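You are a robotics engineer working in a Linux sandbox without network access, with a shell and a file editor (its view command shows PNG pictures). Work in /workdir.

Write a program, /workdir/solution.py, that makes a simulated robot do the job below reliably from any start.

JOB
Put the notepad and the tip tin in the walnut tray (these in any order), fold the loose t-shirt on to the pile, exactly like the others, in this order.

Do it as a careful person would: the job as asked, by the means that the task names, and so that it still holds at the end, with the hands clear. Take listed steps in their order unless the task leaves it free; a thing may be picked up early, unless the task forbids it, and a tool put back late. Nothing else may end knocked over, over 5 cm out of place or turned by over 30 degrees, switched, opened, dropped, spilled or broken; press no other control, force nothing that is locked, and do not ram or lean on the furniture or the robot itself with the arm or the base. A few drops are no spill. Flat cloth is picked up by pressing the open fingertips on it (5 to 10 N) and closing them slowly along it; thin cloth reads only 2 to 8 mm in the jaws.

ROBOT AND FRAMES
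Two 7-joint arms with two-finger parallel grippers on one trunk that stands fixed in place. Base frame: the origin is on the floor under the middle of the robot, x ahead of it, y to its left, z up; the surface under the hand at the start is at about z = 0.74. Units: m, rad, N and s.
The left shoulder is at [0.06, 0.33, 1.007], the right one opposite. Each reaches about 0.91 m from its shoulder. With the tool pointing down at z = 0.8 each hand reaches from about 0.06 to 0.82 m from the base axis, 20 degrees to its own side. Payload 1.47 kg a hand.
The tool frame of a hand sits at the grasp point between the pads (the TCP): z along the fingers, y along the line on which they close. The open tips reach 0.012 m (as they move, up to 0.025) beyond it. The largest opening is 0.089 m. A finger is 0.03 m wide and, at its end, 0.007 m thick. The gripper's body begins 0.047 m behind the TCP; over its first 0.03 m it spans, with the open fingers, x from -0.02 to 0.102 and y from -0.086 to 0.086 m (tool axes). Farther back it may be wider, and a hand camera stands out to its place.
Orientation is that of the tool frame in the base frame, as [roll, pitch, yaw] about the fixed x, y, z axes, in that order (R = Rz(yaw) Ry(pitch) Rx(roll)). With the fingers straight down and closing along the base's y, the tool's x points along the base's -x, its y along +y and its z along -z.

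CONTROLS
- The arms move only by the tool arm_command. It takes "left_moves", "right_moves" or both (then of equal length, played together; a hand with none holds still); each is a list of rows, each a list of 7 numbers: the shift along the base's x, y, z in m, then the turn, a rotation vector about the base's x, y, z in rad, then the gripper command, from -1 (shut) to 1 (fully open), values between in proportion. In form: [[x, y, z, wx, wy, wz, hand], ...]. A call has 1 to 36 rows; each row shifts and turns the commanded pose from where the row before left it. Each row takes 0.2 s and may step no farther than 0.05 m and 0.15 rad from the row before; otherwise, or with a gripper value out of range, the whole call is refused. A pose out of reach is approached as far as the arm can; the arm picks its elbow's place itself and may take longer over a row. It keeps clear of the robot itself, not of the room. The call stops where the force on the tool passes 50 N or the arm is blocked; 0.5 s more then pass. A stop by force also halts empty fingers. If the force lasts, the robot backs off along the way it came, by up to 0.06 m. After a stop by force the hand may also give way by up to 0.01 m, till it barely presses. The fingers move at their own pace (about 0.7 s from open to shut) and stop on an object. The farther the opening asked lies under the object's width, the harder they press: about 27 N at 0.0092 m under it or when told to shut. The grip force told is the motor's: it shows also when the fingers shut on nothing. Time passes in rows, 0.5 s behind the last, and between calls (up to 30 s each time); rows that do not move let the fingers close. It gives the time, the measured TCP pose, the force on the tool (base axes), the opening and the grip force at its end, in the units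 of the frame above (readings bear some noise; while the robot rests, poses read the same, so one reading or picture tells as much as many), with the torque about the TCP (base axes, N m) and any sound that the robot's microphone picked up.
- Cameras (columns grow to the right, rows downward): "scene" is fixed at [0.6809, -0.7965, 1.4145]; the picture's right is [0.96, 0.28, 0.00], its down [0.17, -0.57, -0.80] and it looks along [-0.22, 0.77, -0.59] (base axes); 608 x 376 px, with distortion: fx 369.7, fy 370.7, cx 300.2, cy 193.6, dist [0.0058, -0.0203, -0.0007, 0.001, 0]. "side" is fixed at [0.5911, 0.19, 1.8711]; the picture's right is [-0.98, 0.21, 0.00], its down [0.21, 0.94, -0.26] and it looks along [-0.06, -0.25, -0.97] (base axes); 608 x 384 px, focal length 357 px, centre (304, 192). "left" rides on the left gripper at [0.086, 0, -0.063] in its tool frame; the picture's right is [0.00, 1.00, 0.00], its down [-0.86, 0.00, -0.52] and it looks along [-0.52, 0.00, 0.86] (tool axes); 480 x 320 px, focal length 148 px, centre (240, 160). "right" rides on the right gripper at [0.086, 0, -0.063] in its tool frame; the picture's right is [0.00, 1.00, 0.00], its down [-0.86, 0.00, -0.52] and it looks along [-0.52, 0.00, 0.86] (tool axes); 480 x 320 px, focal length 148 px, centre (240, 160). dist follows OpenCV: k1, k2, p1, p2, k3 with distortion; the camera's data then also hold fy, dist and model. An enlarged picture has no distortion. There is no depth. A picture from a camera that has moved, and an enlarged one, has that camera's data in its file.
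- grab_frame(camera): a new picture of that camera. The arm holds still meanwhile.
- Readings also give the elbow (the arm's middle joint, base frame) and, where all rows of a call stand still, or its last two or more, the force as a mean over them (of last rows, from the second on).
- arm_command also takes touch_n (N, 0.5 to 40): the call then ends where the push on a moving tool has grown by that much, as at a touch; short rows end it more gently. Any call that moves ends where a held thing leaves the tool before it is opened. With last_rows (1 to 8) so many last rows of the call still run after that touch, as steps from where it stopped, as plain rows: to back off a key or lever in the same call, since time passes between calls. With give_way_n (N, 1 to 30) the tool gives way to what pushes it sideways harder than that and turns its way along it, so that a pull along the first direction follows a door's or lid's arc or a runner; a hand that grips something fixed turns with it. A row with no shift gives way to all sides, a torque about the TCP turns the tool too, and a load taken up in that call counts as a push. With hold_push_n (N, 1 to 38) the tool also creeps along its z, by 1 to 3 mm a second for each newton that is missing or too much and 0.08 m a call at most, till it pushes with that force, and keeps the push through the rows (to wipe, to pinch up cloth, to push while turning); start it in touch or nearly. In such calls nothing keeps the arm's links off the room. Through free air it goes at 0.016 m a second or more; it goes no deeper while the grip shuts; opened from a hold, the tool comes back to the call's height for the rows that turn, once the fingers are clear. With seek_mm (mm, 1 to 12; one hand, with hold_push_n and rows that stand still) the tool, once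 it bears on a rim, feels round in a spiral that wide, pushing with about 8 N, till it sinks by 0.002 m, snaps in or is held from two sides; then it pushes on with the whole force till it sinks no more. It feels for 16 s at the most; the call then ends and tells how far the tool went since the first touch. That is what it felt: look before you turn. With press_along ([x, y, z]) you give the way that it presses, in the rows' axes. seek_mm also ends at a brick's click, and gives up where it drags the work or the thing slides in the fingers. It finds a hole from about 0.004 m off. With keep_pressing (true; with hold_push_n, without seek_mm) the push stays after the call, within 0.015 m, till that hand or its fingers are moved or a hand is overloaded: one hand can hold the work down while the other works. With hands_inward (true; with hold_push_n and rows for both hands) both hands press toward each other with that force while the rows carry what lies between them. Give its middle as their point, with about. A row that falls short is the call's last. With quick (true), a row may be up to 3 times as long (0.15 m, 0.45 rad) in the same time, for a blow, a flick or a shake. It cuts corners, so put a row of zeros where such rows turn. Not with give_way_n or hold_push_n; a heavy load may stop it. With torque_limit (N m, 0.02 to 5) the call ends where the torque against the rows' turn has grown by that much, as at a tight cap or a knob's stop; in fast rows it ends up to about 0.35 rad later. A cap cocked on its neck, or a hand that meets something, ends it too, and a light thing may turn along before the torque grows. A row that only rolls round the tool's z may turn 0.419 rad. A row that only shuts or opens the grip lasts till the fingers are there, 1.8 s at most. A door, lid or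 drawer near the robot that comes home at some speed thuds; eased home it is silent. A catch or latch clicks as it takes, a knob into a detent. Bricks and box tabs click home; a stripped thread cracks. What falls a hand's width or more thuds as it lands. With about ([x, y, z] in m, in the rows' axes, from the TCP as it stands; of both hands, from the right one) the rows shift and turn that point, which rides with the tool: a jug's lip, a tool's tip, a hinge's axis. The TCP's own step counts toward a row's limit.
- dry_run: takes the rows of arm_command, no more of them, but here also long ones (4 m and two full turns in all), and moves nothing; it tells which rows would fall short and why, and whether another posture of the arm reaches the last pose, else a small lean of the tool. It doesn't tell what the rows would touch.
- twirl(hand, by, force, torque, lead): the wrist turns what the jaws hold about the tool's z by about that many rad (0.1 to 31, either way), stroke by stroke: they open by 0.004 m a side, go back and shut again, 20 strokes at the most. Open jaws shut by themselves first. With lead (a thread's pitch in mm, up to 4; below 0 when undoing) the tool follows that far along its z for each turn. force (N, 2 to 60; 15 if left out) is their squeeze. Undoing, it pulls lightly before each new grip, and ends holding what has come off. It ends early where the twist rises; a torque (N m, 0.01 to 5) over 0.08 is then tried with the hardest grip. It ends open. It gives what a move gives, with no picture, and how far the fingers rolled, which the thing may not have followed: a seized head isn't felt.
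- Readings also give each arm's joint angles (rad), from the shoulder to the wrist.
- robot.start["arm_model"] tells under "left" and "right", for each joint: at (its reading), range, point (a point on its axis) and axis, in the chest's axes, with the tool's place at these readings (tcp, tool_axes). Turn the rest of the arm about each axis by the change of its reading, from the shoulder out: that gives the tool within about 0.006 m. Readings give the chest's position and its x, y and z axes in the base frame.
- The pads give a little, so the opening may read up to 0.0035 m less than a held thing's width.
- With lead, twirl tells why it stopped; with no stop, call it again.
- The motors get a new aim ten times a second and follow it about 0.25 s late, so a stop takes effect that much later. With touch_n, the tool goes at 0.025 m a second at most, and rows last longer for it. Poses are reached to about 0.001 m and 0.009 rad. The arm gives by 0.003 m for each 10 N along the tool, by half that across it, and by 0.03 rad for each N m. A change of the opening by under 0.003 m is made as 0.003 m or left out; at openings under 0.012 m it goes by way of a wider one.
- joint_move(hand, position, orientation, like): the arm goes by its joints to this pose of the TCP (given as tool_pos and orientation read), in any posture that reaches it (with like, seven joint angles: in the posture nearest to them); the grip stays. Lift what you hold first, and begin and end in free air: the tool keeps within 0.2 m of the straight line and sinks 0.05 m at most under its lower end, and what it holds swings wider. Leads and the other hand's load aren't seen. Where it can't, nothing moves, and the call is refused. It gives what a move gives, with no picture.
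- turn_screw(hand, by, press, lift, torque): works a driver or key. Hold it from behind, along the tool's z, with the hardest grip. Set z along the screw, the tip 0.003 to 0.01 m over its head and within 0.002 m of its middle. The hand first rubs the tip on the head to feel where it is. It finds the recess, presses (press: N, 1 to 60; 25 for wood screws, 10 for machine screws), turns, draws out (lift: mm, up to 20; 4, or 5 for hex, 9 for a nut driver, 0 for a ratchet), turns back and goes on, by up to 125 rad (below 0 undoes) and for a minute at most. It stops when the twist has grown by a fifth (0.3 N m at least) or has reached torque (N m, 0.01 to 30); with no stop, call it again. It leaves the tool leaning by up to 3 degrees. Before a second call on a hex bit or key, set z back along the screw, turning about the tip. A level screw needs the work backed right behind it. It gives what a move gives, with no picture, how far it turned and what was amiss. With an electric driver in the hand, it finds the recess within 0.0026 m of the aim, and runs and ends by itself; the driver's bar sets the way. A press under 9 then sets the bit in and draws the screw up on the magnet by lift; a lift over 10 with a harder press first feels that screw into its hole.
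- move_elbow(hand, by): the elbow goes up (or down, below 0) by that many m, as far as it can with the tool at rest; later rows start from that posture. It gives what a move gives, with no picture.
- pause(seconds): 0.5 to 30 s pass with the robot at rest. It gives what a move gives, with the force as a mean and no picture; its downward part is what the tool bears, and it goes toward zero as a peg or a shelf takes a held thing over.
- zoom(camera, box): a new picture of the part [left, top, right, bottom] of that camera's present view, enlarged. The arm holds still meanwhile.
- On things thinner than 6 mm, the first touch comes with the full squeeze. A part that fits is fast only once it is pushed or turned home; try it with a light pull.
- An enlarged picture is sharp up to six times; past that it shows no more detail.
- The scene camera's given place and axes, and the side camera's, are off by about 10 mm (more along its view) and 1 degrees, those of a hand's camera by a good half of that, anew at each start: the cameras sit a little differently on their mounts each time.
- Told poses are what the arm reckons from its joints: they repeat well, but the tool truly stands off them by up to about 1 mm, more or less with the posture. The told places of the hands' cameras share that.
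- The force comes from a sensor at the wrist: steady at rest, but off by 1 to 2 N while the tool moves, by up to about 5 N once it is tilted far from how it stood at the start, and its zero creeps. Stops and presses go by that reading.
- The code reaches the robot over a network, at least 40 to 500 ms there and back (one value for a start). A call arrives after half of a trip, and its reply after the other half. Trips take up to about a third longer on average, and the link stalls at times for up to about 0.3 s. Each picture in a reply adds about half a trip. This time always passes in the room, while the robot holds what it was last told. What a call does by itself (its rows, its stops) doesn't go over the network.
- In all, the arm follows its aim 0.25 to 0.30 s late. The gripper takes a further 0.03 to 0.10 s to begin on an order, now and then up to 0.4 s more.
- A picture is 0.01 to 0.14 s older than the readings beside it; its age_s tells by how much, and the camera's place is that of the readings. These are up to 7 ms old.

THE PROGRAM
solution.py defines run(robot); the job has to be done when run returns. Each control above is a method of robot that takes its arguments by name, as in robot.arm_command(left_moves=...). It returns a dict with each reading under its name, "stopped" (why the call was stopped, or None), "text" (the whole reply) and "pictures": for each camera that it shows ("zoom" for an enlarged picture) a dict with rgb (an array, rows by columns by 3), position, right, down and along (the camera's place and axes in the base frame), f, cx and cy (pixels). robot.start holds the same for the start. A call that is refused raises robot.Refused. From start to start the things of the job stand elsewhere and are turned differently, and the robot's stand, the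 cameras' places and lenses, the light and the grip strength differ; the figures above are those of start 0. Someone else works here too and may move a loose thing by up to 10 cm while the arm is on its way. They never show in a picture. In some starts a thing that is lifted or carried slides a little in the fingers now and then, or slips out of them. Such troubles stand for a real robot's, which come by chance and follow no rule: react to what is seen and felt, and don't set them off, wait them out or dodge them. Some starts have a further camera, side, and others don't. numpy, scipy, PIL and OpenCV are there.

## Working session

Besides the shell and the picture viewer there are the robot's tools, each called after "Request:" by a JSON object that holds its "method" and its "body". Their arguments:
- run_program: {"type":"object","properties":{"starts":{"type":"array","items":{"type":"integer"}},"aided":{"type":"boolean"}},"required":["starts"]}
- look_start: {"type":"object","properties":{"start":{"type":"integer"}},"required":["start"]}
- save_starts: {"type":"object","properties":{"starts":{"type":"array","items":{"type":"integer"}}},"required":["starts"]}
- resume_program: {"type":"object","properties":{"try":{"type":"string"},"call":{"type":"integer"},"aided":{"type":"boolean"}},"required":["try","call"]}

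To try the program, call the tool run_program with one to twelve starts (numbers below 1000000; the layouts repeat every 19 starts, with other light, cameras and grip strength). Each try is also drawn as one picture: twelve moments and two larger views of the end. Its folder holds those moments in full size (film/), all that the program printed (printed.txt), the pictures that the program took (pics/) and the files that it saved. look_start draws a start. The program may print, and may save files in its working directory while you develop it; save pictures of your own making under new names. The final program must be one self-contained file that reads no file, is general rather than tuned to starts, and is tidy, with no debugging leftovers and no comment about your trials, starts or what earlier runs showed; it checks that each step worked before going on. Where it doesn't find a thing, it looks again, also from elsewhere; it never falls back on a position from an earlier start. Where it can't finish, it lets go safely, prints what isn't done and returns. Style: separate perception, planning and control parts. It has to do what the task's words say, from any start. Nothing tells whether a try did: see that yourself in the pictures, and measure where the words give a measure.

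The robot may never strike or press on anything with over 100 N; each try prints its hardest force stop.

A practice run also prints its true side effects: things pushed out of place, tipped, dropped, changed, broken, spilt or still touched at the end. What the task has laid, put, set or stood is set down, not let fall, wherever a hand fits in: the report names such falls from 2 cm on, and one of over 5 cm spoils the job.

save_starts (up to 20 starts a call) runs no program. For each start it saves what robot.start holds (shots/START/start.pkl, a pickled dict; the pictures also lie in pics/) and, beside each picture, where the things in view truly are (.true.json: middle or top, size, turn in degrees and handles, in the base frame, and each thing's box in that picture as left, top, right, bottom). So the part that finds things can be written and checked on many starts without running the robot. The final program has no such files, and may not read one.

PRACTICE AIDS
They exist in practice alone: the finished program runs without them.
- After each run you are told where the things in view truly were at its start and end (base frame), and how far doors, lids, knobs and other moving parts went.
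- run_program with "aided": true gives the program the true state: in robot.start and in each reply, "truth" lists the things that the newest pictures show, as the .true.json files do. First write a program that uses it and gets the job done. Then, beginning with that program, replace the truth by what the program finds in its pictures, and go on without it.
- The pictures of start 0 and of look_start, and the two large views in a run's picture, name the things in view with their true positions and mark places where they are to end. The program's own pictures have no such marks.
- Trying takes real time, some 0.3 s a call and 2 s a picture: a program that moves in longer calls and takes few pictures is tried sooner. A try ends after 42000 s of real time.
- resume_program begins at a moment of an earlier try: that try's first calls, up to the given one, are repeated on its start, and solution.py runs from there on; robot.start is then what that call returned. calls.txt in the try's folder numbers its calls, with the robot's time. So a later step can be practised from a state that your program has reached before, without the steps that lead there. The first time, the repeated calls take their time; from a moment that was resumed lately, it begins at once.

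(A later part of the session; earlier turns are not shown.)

View /workdir/tmp/a.png

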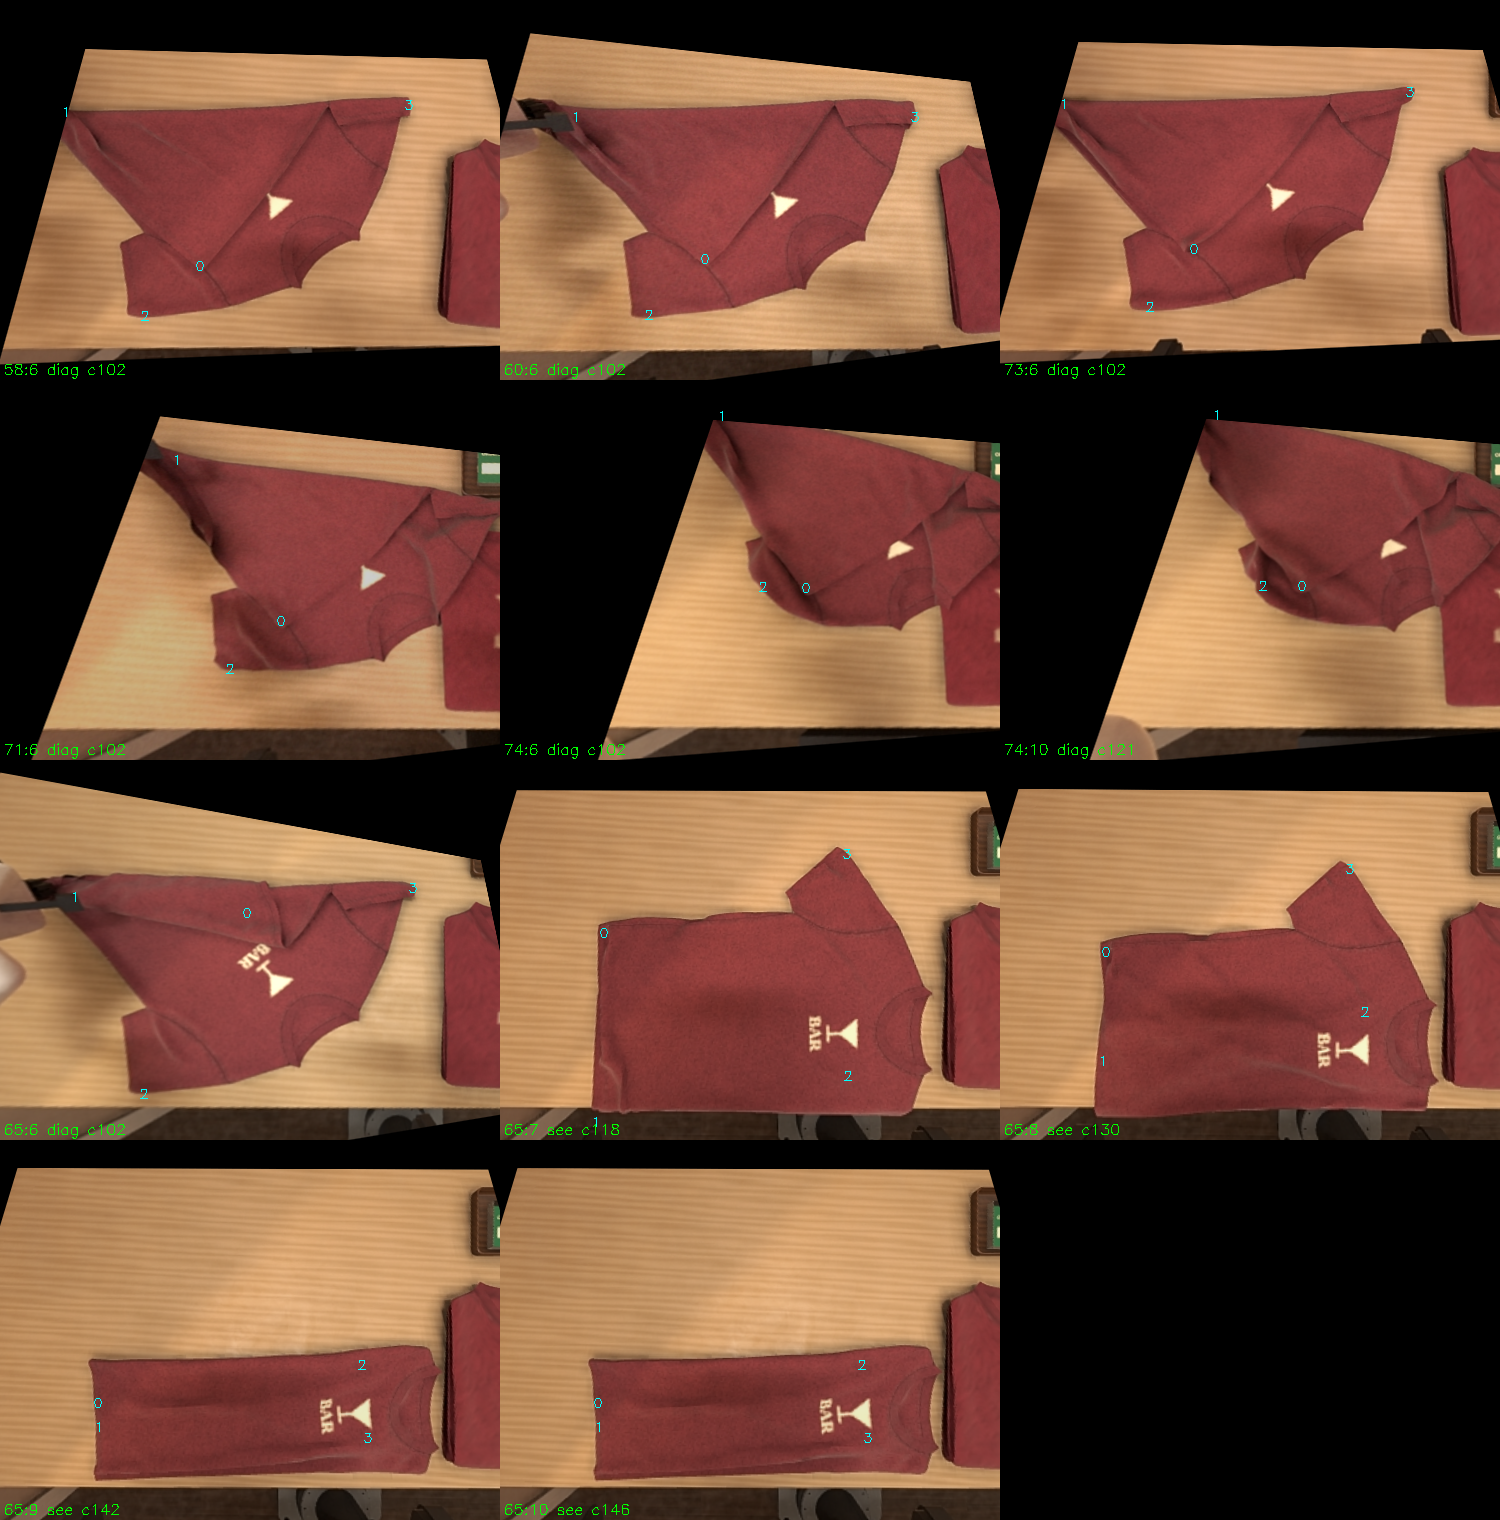

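```bash
cd /workdir; ls; ls dev tmp | head -150; wc -l dev/*.py
```

```text
__pycache__
dev
pics
runs
shots
solution.py
start0
tmp
dev:
build.sh
e1.py
e10.py
e11.py
e2.py
e3.py
e4.py
e5.py
e6.py
e7.py
e8.py
e9.py
ed.py
kv.py
lg.sh
lib0.py
mk.sh
p0_head.py
p1_see.py
p2_find.py
p3_shirt.py
p4_plan.py
p5_ctl.py
p6_job.py
p7_fold.py
p8_dev.py
util.py

tmp:
a.png
af.py
af2.py
air.py
air2.py
air3.py
air4.py
air5.py
b.png
c1.py
c2.py
c3.py
cal.py
cp.py
cp2.py
dev017
dev019
dev022
dev024
dev028
dg.py
dry.py
ed1.py
ed10.py
ed11.py
ed12.py
ed13.py
ed14.py
ed15.py
ed2.py
ed3.py
ed4.py
ed5.py
ed6.py
ed7.py
ed8.py
ed9.py
f1.py
f2.py
fe.py
fo.py
g1.py
h1.py
hg.py
lean.py
ln.py
log.txt
m1.py
mk
mock.py
mounts.pkl
nh.py
pat.py
pl.py
q.py
scene0.png
scene1.png
sh.py
side0.png
side1.png
sl.py
sn.py
sv.py
sv2.py
tips.py
un.py
v1.py
yw.py
    17 dev/e1.py
    47 dev/e10.py
    21 dev/e11.py
    30 dev/e2.py
    45 dev/e3.py
    39 dev/e4.py
    23 dev/e5.py
    20 dev/e6.py
    24 dev/e7.py
    16 dev/e8.py
    32 dev/e9.py
     8 dev/ed.py
    31 dev/kv.py
   199 dev/lib0.py
   132 dev/p0_head.py
   131 dev/p1_see.py
   110 dev/p2_find.py
   256 dev/p3_shirt.py
   245 dev/p4_plan.py
   206 dev/p5_ctl.py
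   185 dev/p6_job.py
   343 dev/p7_fold.py
    68 dev/p8_dev.py
    42 dev/util.py
  2270 total
```

```bash
cd /workdir/dev; cat p0_head.py p1_see.py p2_find.py
```

```text
"""Put the notepad and the tip tin in the tray, then fold the t-shirt on to the pile.

The shirt is hung from a hem corner, spread along its diagonal, laid flat and
face up, its two sides are tucked under, and the strip is picked up across its
middle and laid on the pile.  Every stage is checked by camera or by the
fingers' opening; a stage that went wrong sends the shirt back to be spread anew.
"""
import re
from contextlib import suppress
from dataclasses import dataclass

import cv2
import numpy as np
from scipy import ndimage, optimize
from scipy.spatial import cKDTree
from scipy.spatial.transform import Rotation

# ----------------------------------------------------------------------------
# The robot and the things of the job (m, rad, N)
# ----------------------------------------------------------------------------

LEFT, RIGHT = HANDS = ('left', 'right')
SHOULDER = {LEFT: np.array([0.06, 0.33, 1.007]), RIGHT: np.array([0.06, -0.33, 1.007])}
OTHER = {LEFT: RIGHT, RIGHT: LEFT}
WRIST_CLEARANCE = 0.22  # from the other arm's foot
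ARM_SPAN, WRIST_LENGTH, WRIST_OFFSET = 0.649, 0.247, 0.076
FULL_OPENING = 0.089
TABLE_Z = 0.74
UP = np.array([0.0, 0.0, 1.0])

TRAY_SIZE, TRAY_HEIGHT, TRAY_FLOOR = (0.13, 0.2), 0.022, 0.004
PILE_SIZE = (0.372, 0.286)


@dataclass(frozen=True)
class Item:
    name: str
    length: float
    width: float
    height: float
    place: float  # where it goes in the tray, along the tray's length


TIN = Item('tip tin', 0.05, 0.05, 0.036, -0.05)
NOTEPAD = Item('notepad', 0.09, 0.055, 0.016, 0.04)
ITEMS = (TIN, NOTEPAD)

# Half the outline of the open shirt as (across, down), from between the collar's peaks.
HALF_PATTERN = np.array([(0, 0.022), (0.04, 0.017), (0.065, 0.008), (0.078, 0), (0.092, 0.016),
                         (0.209, 0.061), (0.366, 0.17), (0.295, 0.285), (0.25, 0.275),
                         (0.25, 0.68), (0, 0.68)])
SHIRT_HALF_WIDTH, SHIRT_LENGTH = HALF_PATTERN[-2]
LOGO_DOWN, LOGO_AREA = 0.188, 0.0034
DIAGONAL_ANGLE = 0.86  # between the shirt's length and the line from a sleeve to the other side's hem corner
NEAR, FAR = 1, -1  # the sides of a shirt that lies with its hem to the left
SHOULDER_HOLD = 0.19  # from the shirt's middle
STRIP_WIDTH = 0.25  # with the sides tucked under; its ends widen to the pile's width as they hang


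class Mishap(Exception):
    """A step did not work out."""


# ----------------------------------------------------------------------------
# Geometry
# ----------------------------------------------------------------------------

def norm(v):
    return float(np.linalg.norm(v))


def unit(v):
    return np.asarray(v, float) / max(norm(v), 1e-9)


def heading(angle):
    return np.array([np.cos(angle), np.sin(angle)])


def bearing(v):
    return float(np.arctan2(v[1], v[0]))


def half_turn(angle):
    """The same line's angle within a quarter turn of zero."""
    return (angle + np.pi / 2) % np.pi - np.pi / 2


def long_axis(points):
    return bearing(np.linalg.eigh(np.cov(points.T))[1][:, 1])


def turn(rotation_vector):
    return Rotation.from_rotvec(rotation_vector).as_matrix()


def at(xy, z):
    return np.array([xy[0], xy[1], z], float)


@dataclass
class Box:
    """A rectangle on the table; yaw is the direction of its first size."""
    centre: np.ndarray
    size: tuple
    yaw: float

    def point(self, ahead, left=0.0):
        return self.centre + ahead * heading(self.yaw) + left * heading(self.yaw + np.pi / 2)

    def corners(self):
        return [self.point(a * self.size[0] / 2, b * self.size[1] / 2) for a in (-1, 1) for b in (-1, 1)]

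    def measures(self, size, tolerance):
        return bool(np.all(abs(np.sort(self.size) - np.sort(size)) < tolerance))

    def beyond(self, points):
        """How far points lie outside the rectangle (below zero inside)."""
        d = np.asarray(points) - self.centre
        return np.maximum(abs(d @ heading(self.yaw)) - self.size[0] / 2,
                          abs(d @ heading(self.yaw + np.pi / 2)) - self.size[1] / 2)

    @staticmethod
    def around(points):
        """The smallest rectangle round the points, with its first size nearest to x."""
        centre, size, degrees = cv2.minAreaRect(np.asarray(points, np.float32) * 1000)
        yaw, size = half_turn(np.radians(degrees)), np.array(size) / 1000
        if abs(yaw) > np.pi / 4:
            yaw, size = half_turn(yaw + np.pi / 2), size[::-1]
        return Box(np.array(centre) / 1000, tuple(size), yaw)


# ----------------------------------------------------------------------------
# Perception: pictures, top views and colours
# ----------------------------------------------------------------------------

CELL = 0.002
GRID_X, GRID_Y = np.arange(1.2, 0.05, -CELL), np.arange(1.3, -0.7, -CELL)
GRID = np.stack(np.meshgrid(GRID_X, GRID_Y, indexing='ij'), -1)


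def cell_of(xy):
    xy = np.asarray(xy)
    return (GRID_X[0] - xy[..., 0]) / CELL, (GRID_Y[0] - xy[..., 1]) / CELL


def sample(grid, xy):
    """Values of a top view at places on the table."""
    rows, cols = cell_of(np.atleast_2d(xy))
    return grid[np.clip(np.rint(rows).astype(int), 0, grid.shape[0] - 1),
                np.clip(np.rint(cols).astype(int), 0, grid.shape[1] - 1)]


def disc(radius):
    cells = 2 * int(round(radius / CELL)) + 1
    return cv2.getStructuringElement(cv2.MORPH_ELLIPSE, (cells, cells))


def opened(mask, radius):
    return cv2.morphologyEx(mask.astype(np.uint8), cv2.MORPH_OPEN, disc(radius)) > 0


def closed(mask, radius):
    return cv2.morphologyEx(mask.astype(np.uint8), cv2.MORPH_CLOSE, disc(radius)) > 0


def filled(mask):
    outlines, _ = cv2.findContours(mask.astype(np.uint8), cv2.RETR_EXTERNAL, cv2.CHAIN_APPROX_SIMPLE)
    return cv2.drawContours(np.zeros(mask.shape, np.uint8), outlines, -1, 1, cv2.FILLED) > 0


def hull(mask):
    corners = cv2.convexHull(cv2.findNonZero(mask.astype(np.uint8)))
    return cv2.fillConvexPoly(np.zeros(mask.shape, np.uint8), corners, 1) > 0


def depth_in(mask):
    return cv2.distanceTransform(mask.astype(np.uint8), cv2.DIST_L2, 5) * CELL


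def area(mask):
    return np.count_nonzero(mask) * CELL ** 2


def blobs(mask, least):
    """The connected parts of a top view's mask of at least that area, largest first."""
    _, labels, stats, _ = cv2.connectedComponentsWithStats(mask.astype(np.uint8))
    sizes = stats[1:, cv2.CC_STAT_AREA] * CELL ** 2
    return [labels == k + 1 for k in np.argsort(-sizes)[:8] if sizes[k] >= least]


class View:
    """A hand camera's picture; mount corrects the camera's told place and axes."""

    def __init__(self, hand, picture, mount):
        self.hand, self.picture = hand, picture
        self.position, self.matrix = self.camera(mount)
        self.rgb = cv2.GaussianBlur(np.asarray(picture['rgb'], np.float32), (0, 0), 0.7)
        r, g, b = np.moveaxis(self.rgb + 6, -1, 0)
        self.light = g
        self.warmth, self.yellow = (r - g) / (r + g), (g - b) / (g + b)
        self.redness, self.blue = self.warmth - self.yellow, b / r

    def camera(self, mount):
        p = self.picture
        axes = np.array([p['right'], p['down'], p['along']], float).T
        lens = np.array([[p['f'], 0, p['cx'] - 0.5], [0, p['f'], p['cy'] - 0.5], [0, 0, 1]])
        turned = axes @ Rotation.from_rotvec(mount[3:]).as_matrix()
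        return np.asarray(p['position']) + axes @ mount[:3], lens @ turned.T

    def pixel(self, point, mount=None):
        position, matrix = (self.position, self.matrix) if mount is None else self.camera(mount)
        q = matrix @ (point - position)
        return q[:2] / q[2]

    def top(self, layer, z):
        """A layer of the picture as seen from above, for what lies at height z."""
        corner = np.array([GRID_X[0], GRID_Y[0], z]) - self.position
        warp = self.matrix @ np.column_stack([(0, -CELL, 0), (-CELL, 0, 0), corner])
        top = cv2.warpPerspective(np.asarray(layer, np.float32), warp, (len(GRID_Y), len(GRID_X)),
                                  flags=cv2.INTER_LINEAR | cv2.WARP_INVERSE_MAP)
        depth = np.add.outer(warp[2, 1] * np.arange(len(GRID_X)), warp[2, 0] * np.arange(len(GRID_Y)))
        top[depth + warp[2, 2] < 0.01] = 0
        return top

    def covers(self, box, z):
        """Whether the picture shows all of a rectangle at height z."""
        rows, cols = self.light.shape
        pixels = np.array([self.pixel(at(corner, z)) for corner in box.corners()])
        return bool(np.all(pixels > 2) and np.all(pixels < (cols - 3, rows - 3)))

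    def footprint(self, mask, low, high):
        """The ground plan of an upright thing between two heights, from its silhouette."""
        return (self.top(mask, low) > 0.5) & (self.top(mask, high) > 0.5)

    def cloth(self):
        """Where the picture shows shirt cloth, as a share from 0 to 1."""
        return np.clip((self.redness - 0.13) / 0.1 + 0.5, 0, 1)


def calibrate(sightings, guesses):
    """Fit both cameras' mounts to (view, landmark, pixel) sightings of fixed landmarks.

    Returns the mounts, the landmarks' places and each sighting's miss in pixels.
    """
    names = list(guesses)
    spread = np.tile([0.006] * 3 + [0.01] * 3, 2)

    def unpack(values):
        return dict(zip(HANDS, values[:12].reshape(2, 6))), dict(zip(names, values[12:].reshape(-1, 3)))

    def misses(values):
        mounts, marks = unpack(values)
        return np.array([view.pixel(marks[name], mounts[view.hand]) - pixel for view, name, pixel in sightings])

    def residuals(values):
        return np.r_[misses(values).ravel() / 0.4, values[:12] / spread]

    start = np.r_[np.zeros(12), np.ravel([guesses[name] for name in names])]
    values = optimize.least_squares(residuals, start, loss='soft_l1', f_scale=2, x_scale=0.01).x
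    return (*unpack(values), np.linalg.norm(misses(values), axis=1))


# ----------------------------------------------------------------------------
# Perception: the table, the pile, the tray and the small things
# ----------------------------------------------------------------------------

@dataclass
class Table:
    """The two edges that bound the work: the near one (x) and the left one (y)."""
    near: float
    left: float


def run_length(mask, start, direction, limit=0.45):
    """How far the mask goes on from a point in a direction."""
    steps = np.arange(0, limit, CELL / 2)
    inside = sample(mask, start + np.outer(steps, direction))
    return float(steps[np.argmin(inside)]) if not inside.all() else limit


def edges_of(mask, box, stations):
    """How far the mask reaches to the left and to the right of a rectangle's axis, at stations along it."""
    side = heading(box.yaw + np.pi / 2)
    return np.array([[run_length(mask, box.point(s), way) for s in stations] for way in (side, -side)])


def centred(mask, box, stations):
    """The rectangle shifted sideways and turned on to the mask's middle line."""
    left, right = edges_of(mask, box, stations)
    slope, offset = np.polyfit(stations, (left - right) / 2, 1)
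    return Box(box.point(0, offset), box.size, box.yaw + slope)


def find_pile(view, top):
    """The rectangle of the folded shirts, from their fold to their collar's peaks, or None."""
    for part in blobs(opened(view.top(view.cloth(), top - 0.006) > 0.5, 0.006), 0.06):
        box, solid = Box.around(GRID[part]), hull(part)
        if box.measures(PILE_SIZE, 0.05) and area(filled(part)) > 0.78 * np.prod(box.size):
            box = centred(solid, box, np.linspace(-0.13, 0.1, 12))
            to_fold = run_length(solid, box.centre, -heading(box.yaw))
            return Box(box.point(PILE_SIZE[0] / 2 - to_fold), PILE_SIZE, box.yaw)
    return None


def find_table(view, pile):
    """The table's edges, each as the sharpest fall in brightness away from the pile."""
    light = np.log(view.top(view.light, TABLE_Z) + 1)

    def edge(profile, places, low, high):
        rise = np.gradient(ndimage.gaussian_filter1d(profile, 1.5))
        return float(places[np.argmax(np.where((places > low) & (places < high), rise, -np.inf))])

    x, y = pile.centre
    near = edge(-np.median(light[:, (GRID_Y > y + 0.2) & (GRID_Y < y + 0.9)], axis=1), GRID_X, x - 0.4, x - 0.18)
    left = edge(np.median(light[(GRID_X > near + 0.03) & (GRID_X < near + 0.6)], axis=0), GRID_Y, y + 0.9, y + 1.3)
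    return Table(near, left)


def find_tray(view, pile):
    """The tray's outer rectangle, or None."""
    rim = TABLE_Z + TRAY_HEIGHT
    around = abs(pile.beyond(GRID) - 0.05) < 0.04
    wood = np.percentile(view.top(view.light, rim)[around], 75)
    dark = (view.light < 0.55 * wood) & (view.redness < 0.2) & (view.warmth > 0.05)
    for part in blobs(opened(view.footprint(dark, TABLE_Z, rim) & (pile.beyond(GRID) > 0.005), 0.002), 0.004):
        box = Box.around(GRID[part])
        if box.measures(TRAY_SIZE, 0.02):
            return box
    return None


def tin_shapes(view):
    """Silhouettes of the picture's yellow things, made whole where glare cuts into them."""
    yellow = (view.yellow > 0.27) & (view.redness < 0.0) & (view.warmth < 0.27) & (view.light > 30)
    _, labels, stats, _ = cv2.connectedComponentsWithStats(yellow.astype(np.uint8))
    sizes = stats[1:, cv2.CC_STAT_AREA]
    return [hull(labels == k + 1) for k in np.argsort(-sizes)[:6] if sizes[k] > 20]


def find_item(view, item, region, floor):
    """The rectangle of the tin or the notepad, standing at height floor in the region, or None."""
    if item is TIN:
        parts = [view.footprint(shape, floor, floor + item.height) & region for shape in tin_shapes(view)]
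    else:
        cover = view.top((view.warmth < 0.06) & (view.blue > 0.72) & (view.light > 30), floor + item.height) > 0.5
        parts = blobs(opened(filled(closed(cover & region, 0.002)), 0.008), 0.0)
    for part in parts:
        if area(part) > 0.45 * item.length * item.width:
            box = Box.around(GRID[part])
            if box.measures((item.length, item.width), 0.02):
                return box if box.size[0] > box.size[1] else Box(box.centre, box.size[::-1], box.yaw + np.pi / 2)
    return None


def sight_tin(view, near):
    """The middle of the tin's silhouette, in pixels, or None."""
    if view.covers(Box(near[:2], (0.09, 0.09), 0), near[2]):
        for shape in tin_shapes(view):
            middle = np.argwhere(shape).mean(0)[::-1]
            if norm(middle - view.pixel(near)) < 0.04 * view.picture['f'] / norm(near - view.position):
                return middle
    return None


def sight_tray(view, pile):
    """The middle of the tray, in pixels, or None."""
    tray = find_tray(view, pile)
    if tray is None or not view.covers(tray, TABLE_Z):
        return None
    return view.pixel(at(tray.centre, TABLE_Z + TRAY_HEIGHT / 2))
```

```bash
cd /workdir/dev; cat p3_shirt.py
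```

```text
# ----------------------------------------------------------------------------
# Perception: the loose shirt
# ----------------------------------------------------------------------------

def pattern_points():
    """Evenly spaced points of the open shirt's outline, and their outward normals."""
    points, normals = [], []
    for a, b in zip(HALF_PATTERN[:-1], HALF_PATTERN[1:]):
        count = max(1, round(norm(b - a) / 0.006))
        points += [a + (b - a) * (k + 0.5) / count for k in range(count)]
        normals += [unit(b - a)[::-1] * (1, -1)] * count
    return np.vstack([points, np.multiply(points, (-1, 1))]), np.vstack([normals, np.multiply(normals, (-1, 1))])


PATTERN, PATTERN_NORMALS = pattern_points()
ACROSS, DOWN = PATTERN.T
COLLAR = (abs(ACROSS) < 0.115) & (DOWN < 0.1)
HEM = DOWN > SHIRT_LENGTH - 0.001


def shoulder_part(side, out_to):
    return (side * ACROSS > 0.115) & (side * ACROSS < out_to) & (DOWN < 0.17)


def side_part(side):
    return (side * ACROSS > SHIRT_HALF_WIDTH - 0.001) & (DOWN > 0.32)


def shoulder_down(across):
    return float(np.interp(abs(across), HALF_PATTERN[:7, 0], HALF_PATTERN[:7, 1]))


class Cloth:
    """The loose shirt's silhouette and print as they lie on the table."""

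    def __init__(self, mask, pale):
        self.mask = filled(mask)
        self.logo = pale & ~mask & (depth_in(self.mask) > 0.01)
        self.centre = GRID[self.mask].mean(0)
        rim = max(cv2.findContours(self.mask.astype(np.uint8), cv2.RETR_EXTERNAL, cv2.CHAIN_APPROX_NONE)[0], key=len)
        self.outline = ndimage.gaussian_filter1d(GRID[rim[:, 0, 1], rim[:, 0, 0]], 1.0, axis=0, mode='wrap')
        tangents = np.roll(self.outline, -3, axis=0) - np.roll(self.outline, 3, axis=0)
        self.normals = tangents[:, ::-1] * (1, -1) / (np.linalg.norm(tangents, axis=1, keepdims=True) + 1e-9)
        if sample(self.mask, self.outline + 0.006 * self.normals).mean() > 0.5:
            self.normals *= -1
        self.outline += self.normals * CELL / 2
        self.edges = cKDTree(np.hstack([self.outline, 0.015 * self.normals]))

    def right_end(self):
        return self.outline[np.argmin(self.outline[:, 1])]

    def logo_place(self):
        """The middle of what shows of the print, or None."""
        return GRID[self.logo].mean(0) if area(self.logo) > 0.15 * LOGO_AREA else None

    def farthest_from(self, origin, usable):
        """The place that lies farthest from a point among the usable ones well inside the cloth, or None."""
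        inner = GRID[(depth_in(self.mask) > 0.016) & usable]
        return inner[np.argmax(np.linalg.norm(inner - origin, axis=1))] if len(inner) else None

    def nearest_edge(self, points, normals):
        """Distances to, and numbers of, the nearest outline points that face the same way."""
        return self.edges.query(np.concatenate([points, 0.015 * normals], -1))

    def tips(self, radius=0.035):
        """For each outline point: the share of cloth round it, and the way into the cloth."""
        kernel = disc(radius).astype(np.float32)
        share = cv2.filter2D(self.mask.astype(np.float32), -1, kernel / kernel.sum())
        rows, cols = np.gradient(cv2.GaussianBlur(share, (0, 0), 2))
        inward = -np.stack([sample(rows, self.outline), sample(cols, self.outline)], -1)
        return sample(share, self.outline), inward / (np.linalg.norm(inward, axis=1, keepdims=True) + 1e-9)


def pale_part(view, z):
    """Where the top view is much lighter than the cloth."""
    return view.top(view.light > 1.6 * np.median(view.light[view.cloth() > 0.99]), z) > 0.5


def find_cloth(view, pile, z=TABLE_Z + 0.004, margin=0.012):
    """The shirt's part that lies beside the pile (or with the pile's left part, within a margin below zero), or None."""
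    beside = (pile.beyond(GRID) > margin) & (GRID[..., 1] > pile.centre[1] - 0.4)
    cloth = view.cloth()
    parts = blobs(opened(view.footprint(cloth, z, z + 0.03) & beside, 0.008), 0.003)
    if not parts:
        return None
    near = depth_in(~parts[0]) < 0.04
    mask = blobs((view.top(cloth, z) > 0.5) & beside & near, 0.0)[0]
    return Cloth(mask, pale_part(view, z) & (pile.beyond(GRID) > -0.05))


class Shirt:
    """The pattern laid over the cloth; across is positive on the near side of a shirt with its hem to the left."""

    def __init__(self, cloth, origin, frame):
        self.cloth, self.origin, self.frame = cloth, origin, frame
        self.across, self.down = unit(frame[:, 0]), unit(frame[:, 1])

    def point(self, across, down):
        return self.origin + self.frame @ (across, down)

    def locate(self, points):
        return (points - self.origin) @ np.linalg.inv(self.frame).T

    def placed(self, part):
        return self.origin + PATTERN[part] @ self.frame.T, PATTERN_NORMALS[part] @ self.frame.T

    def shows(self, part, within=0.012):
        """The share of a part of the pattern that the silhouette follows."""
        return float(np.mean(self.cloth.nearest_edge(*self.placed(part))[0] < within))

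    def logo_share(self):
        """How much of the print on the chest shows."""
        across, down = self.locate(GRID[self.cloth.logo]).T
        return np.count_nonzero((abs(across) < 0.06) & (abs(down - LOGO_DOWN) < 0.08)) * CELL ** 2 / LOGO_AREA

    def face_up(self):
        return self.logo_share() > 0.1

    def lies_flat(self, collar_share=0.5):
        """Whether it lies along the table with the print, the collar, the far side and the hem where they belong."""
        return (self.logo_share() > 0.7 and abs(self.down[0] + 0.03) < 0.11 and abs(norm(self.frame[:, 1]) - 1) < 0.03
                and self.shows(COLLAR) > collar_share and self.shows(side_part(FAR)) > 0.7
                and self.shows(HEM & (ACROSS > -0.2) & (ACROSS < 0.08), 0.018) > 0.8)

    def shoulder(self, across, inset):
        """A place just inside the shoulder's edge."""
        inside = self.point(across, shoulder_down(across) + 0.04)
        return inside - (np.clip(run_length(self.cloth.mask, inside, -self.down), 0.025, 0.05) - inset) * self.down

    def hem(self, across, inset):
        """A place just inside the hem."""
        inside = self.point(across, SHIRT_LENGTH - 0.08)
        return inside + (run_length(self.cloth.mask, inside, self.down) - inset) * self.down

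    def fitted(self, part, stiffness):
        """The pattern pulled on to the silhouette; the stiffer, the less it shears and stretches."""
        shirt = self
        for grasp in (0.04, 0.025, 0.015, 0.01, 0.008, 0.008):
            distance, index = self.cloth.nearest_edge(*shirt.placed(part))
            weight = 1 / (1 + (distance / grasp) ** 2)
            edge, normal = self.cloth.outline[index], self.cloth.normals[index]
            design = np.hstack([normal, normal * PATTERN[part, :1], normal * PATTERN[part, 1:]]) * weight[:, None]
            turn, _, back = np.linalg.svd(shirt.frame)
            a, d = (turn @ back).T
            zero = np.zeros(2)
            strain = stiffness * np.array([np.r_[zero, a, zero], np.r_[zero, zero, d], 0.3 * np.r_[zero, d, a]])
            values = np.linalg.lstsq(np.vstack([design, strain]),
                                     np.r_[np.sum(edge * normal, 1) * weight, stiffness, stiffness, 0], rcond=None)[0]
            shirt = Shirt(self.cloth, values[:2], values[2:].reshape(2, 2).T)
        return shirt


def find_collar(cloth):
    """The pattern laid with its collar on the one in the silhouette, or None."""
    outline, span = cloth.outline, 2 * HALF_PATTERN[3, 0]
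    yoke = COLLAR | shoulder_part(1, 0.2) | shoulder_part(-1, 0.2)
    candidates = []
    for k in range(0, len(outline), 2):
        ahead = outline[(k + np.arange(50, 110)) % len(outline)]
        other = ahead[np.argmin(abs(np.linalg.norm(ahead - outline[k], axis=1) - span))]
        origin, across = (outline[k] + other) / 2, unit(other - outline[k])
        down = np.array([across[1], -across[0]])
        if sample(cloth.mask, origin)[0]:
            continue
        for sign in (1, -1):
            shirt = Shirt(cloth, origin, sign * np.column_stack([across, down]))
            if sample(cloth.mask, shirt.point(0, 0.05))[0]:
                misses = np.minimum(cloth.nearest_edge(*shirt.placed(yoke))[0], 0.015)
                candidates.append((np.average(misses, weights=1 + 2 * COLLAR[yoke]), k, shirt))
    if not candidates:
        return None
    shirt = min(candidates, key=lambda candidate: candidate[0])[2].fitted(yoke, 1.0)
    logo = cloth.logo_place()
    agrees = logo is None or norm(shirt.locate(logo) - (0, LOGO_DOWN)) < 0.07
    return shirt if agrees and shirt.shows(COLLAR, 0.008) > 0.75 and area(cloth.mask) > 0.1 else None


def find_on_diagonal(cloth, sleeve, corner):
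    """The pattern laid by the print, if the shirt lies face up between its far sleeve and its near hem corner; or None."""
    if area(cloth.logo) < 0.7 * LOGO_AREA:
        return None
    logo, expected = GRID[cloth.logo], bearing(corner - sleeve) - DIAGONAL_ANGLE
    off = half_turn(long_axis(logo) - expected)
    frame = np.column_stack([heading(expected + off + np.pi / 2), heading(expected + off)])
    shirt = Shirt(cloth, logo.mean(0) - frame @ (0, LOGO_DOWN), frame)
    to_edge = run_length(cloth.mask, shirt.point(SHOULDER_HOLD, shoulder_down(SHOULDER_HOLD) + 0.08), -shirt.down)
    to_corner = norm(corner - shirt.point(SHIRT_HALF_WIDTH, SHIRT_LENGTH))
    trace('on diagonal', off, to_edge - 0.08, to_corner, area(cloth.logo) / LOGO_AREA)  # DEV
    return shirt if abs(off) < 0.45 and abs(to_edge - 0.08) < 0.04 and to_corner < 0.15 else None


def find_body(cloth):
    """The pattern fitted to the collar, the far side and the hem, or None."""
    shirt = find_collar(cloth)
    return shirt and shirt.fitted(COLLAR | shoulder_part(FAR, 0.2) | side_part(FAR) | HEM, 1.0)


class Strip:
    """The shirt with both sides tucked under; its axis is centred on the middle of the hem and faces that way."""

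    def __init__(self, cloth, rough, length):
        self.mask, self.length = cloth.mask, length
        box = centred(self.mask, rough, np.linspace(-0.2, 0.24, 12))
        self.axis = Box(box.point(run_length(self.mask, box.centre, heading(box.yaw))), box.size, box.yaw)

    @staticmethod
    def of(shirt):
        strip = Strip(shirt.cloth, Box(shirt.point(0, 0.36), (SHIRT_LENGTH, PILE_SIZE[1]), bearing(shirt.down)), 0)
        strip.length, strip.collar_off = (strip.axis.centre - shirt.origin) @ turn(strip.axis.yaw * UP)[:2, :2]
        return strip

    def sides(self, from_hem):
        """How far the near and the far side lie from the axis, at these distances from the hem."""
        return edges_of(self.mask, self.axis, -np.asarray(from_hem))

    def is_even(self):
        sides = self.sides(np.arange(0.04, 0.62, 0.02))
        return (abs(self.length - SHIRT_LENGTH) < 0.025 and abs(self.collar_off) < 0.022
                and np.all(abs(sides - STRIP_WIDTH / 2) < 0.022))


class Folded:
    """The pile's top shirt as seen from over it; places are (ahead, left) from the pile's middle."""

    def __init__(self, view, pile, z):
        mask = blobs((view.top(view.cloth(), z) > 0.5) & (pile.beyond(GRID) < 0.1), 0.0)[0]
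        cloth = Cloth(mask, pale_part(view, z))
        axes = turn(pile.yaw * UP)[:2, :2]
        outline, logo = (cloth.outline - pile.centre) @ axes, (GRID[cloth.logo] - pile.centre) @ axes
        self.low, self.high = outline.min(0), outline.max(0)
        self.peaks = np.array([max(outline[side * outline[:, 1] > 0], key=lambda point: point[0]) for side in (1, -1)])
        self.logo_share = area(cloth.logo) / LOGO_AREA
        self.logo, self.turned = (logo.mean(0), half_turn(long_axis(logo))) if len(logo) > 9 else (np.ones(2), 1.0)
        chest = (Box(pile.point(-0.025), (0.25, 0.2), pile.yaw).beyond(GRID) < 0) & (depth_in(mask) > 0.006)
        self.pleat = pleat_shade(view.top(np.log(view.rgb.sum(-1) + 18), z), chest)

    def faults(self):
        """What keeps it from being neat."""
        out = np.maximum(-self.low, self.high) - np.divide(PILE_SIZE, 2)
        (left_x, left_y), (right_x, right_y) = self.peaks
        checks = {'sticks out': out.max() < 0.017,
                  'is too wide': self.high[1] - self.low[1] < PILE_SIZE[1] + 0.027,
                  'hides its print': self.logo_share > 0.7,
                  'is off the middle': abs(self.logo[0] + 0.012) < 0.018 and abs(self.logo[1]) < 0.014,
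                  'is askew': abs(self.turned) < 0.075 and abs(left_x - right_x) < 0.015,
                  'has its collar out of shape': left_y - right_y > 0.125 and abs(left_y + right_y) < 0.035,
                  'is pleated': self.pleat < 0.017}
        return [fault for fault, passed in checks.items() if not passed]


def pleat_shade(light, region):
    """The steepest change of the light's logarithm across x, per millimetre, that keeps on along x."""
    slope = np.gradient(cv2.GaussianBlur(light, (0, 0), 0.8), axis=1) * region / (1000 * CELL)
    return float(abs(ndimage.gaussian_filter1d(slope, 0.009 / CELL, axis=0)).max())
```

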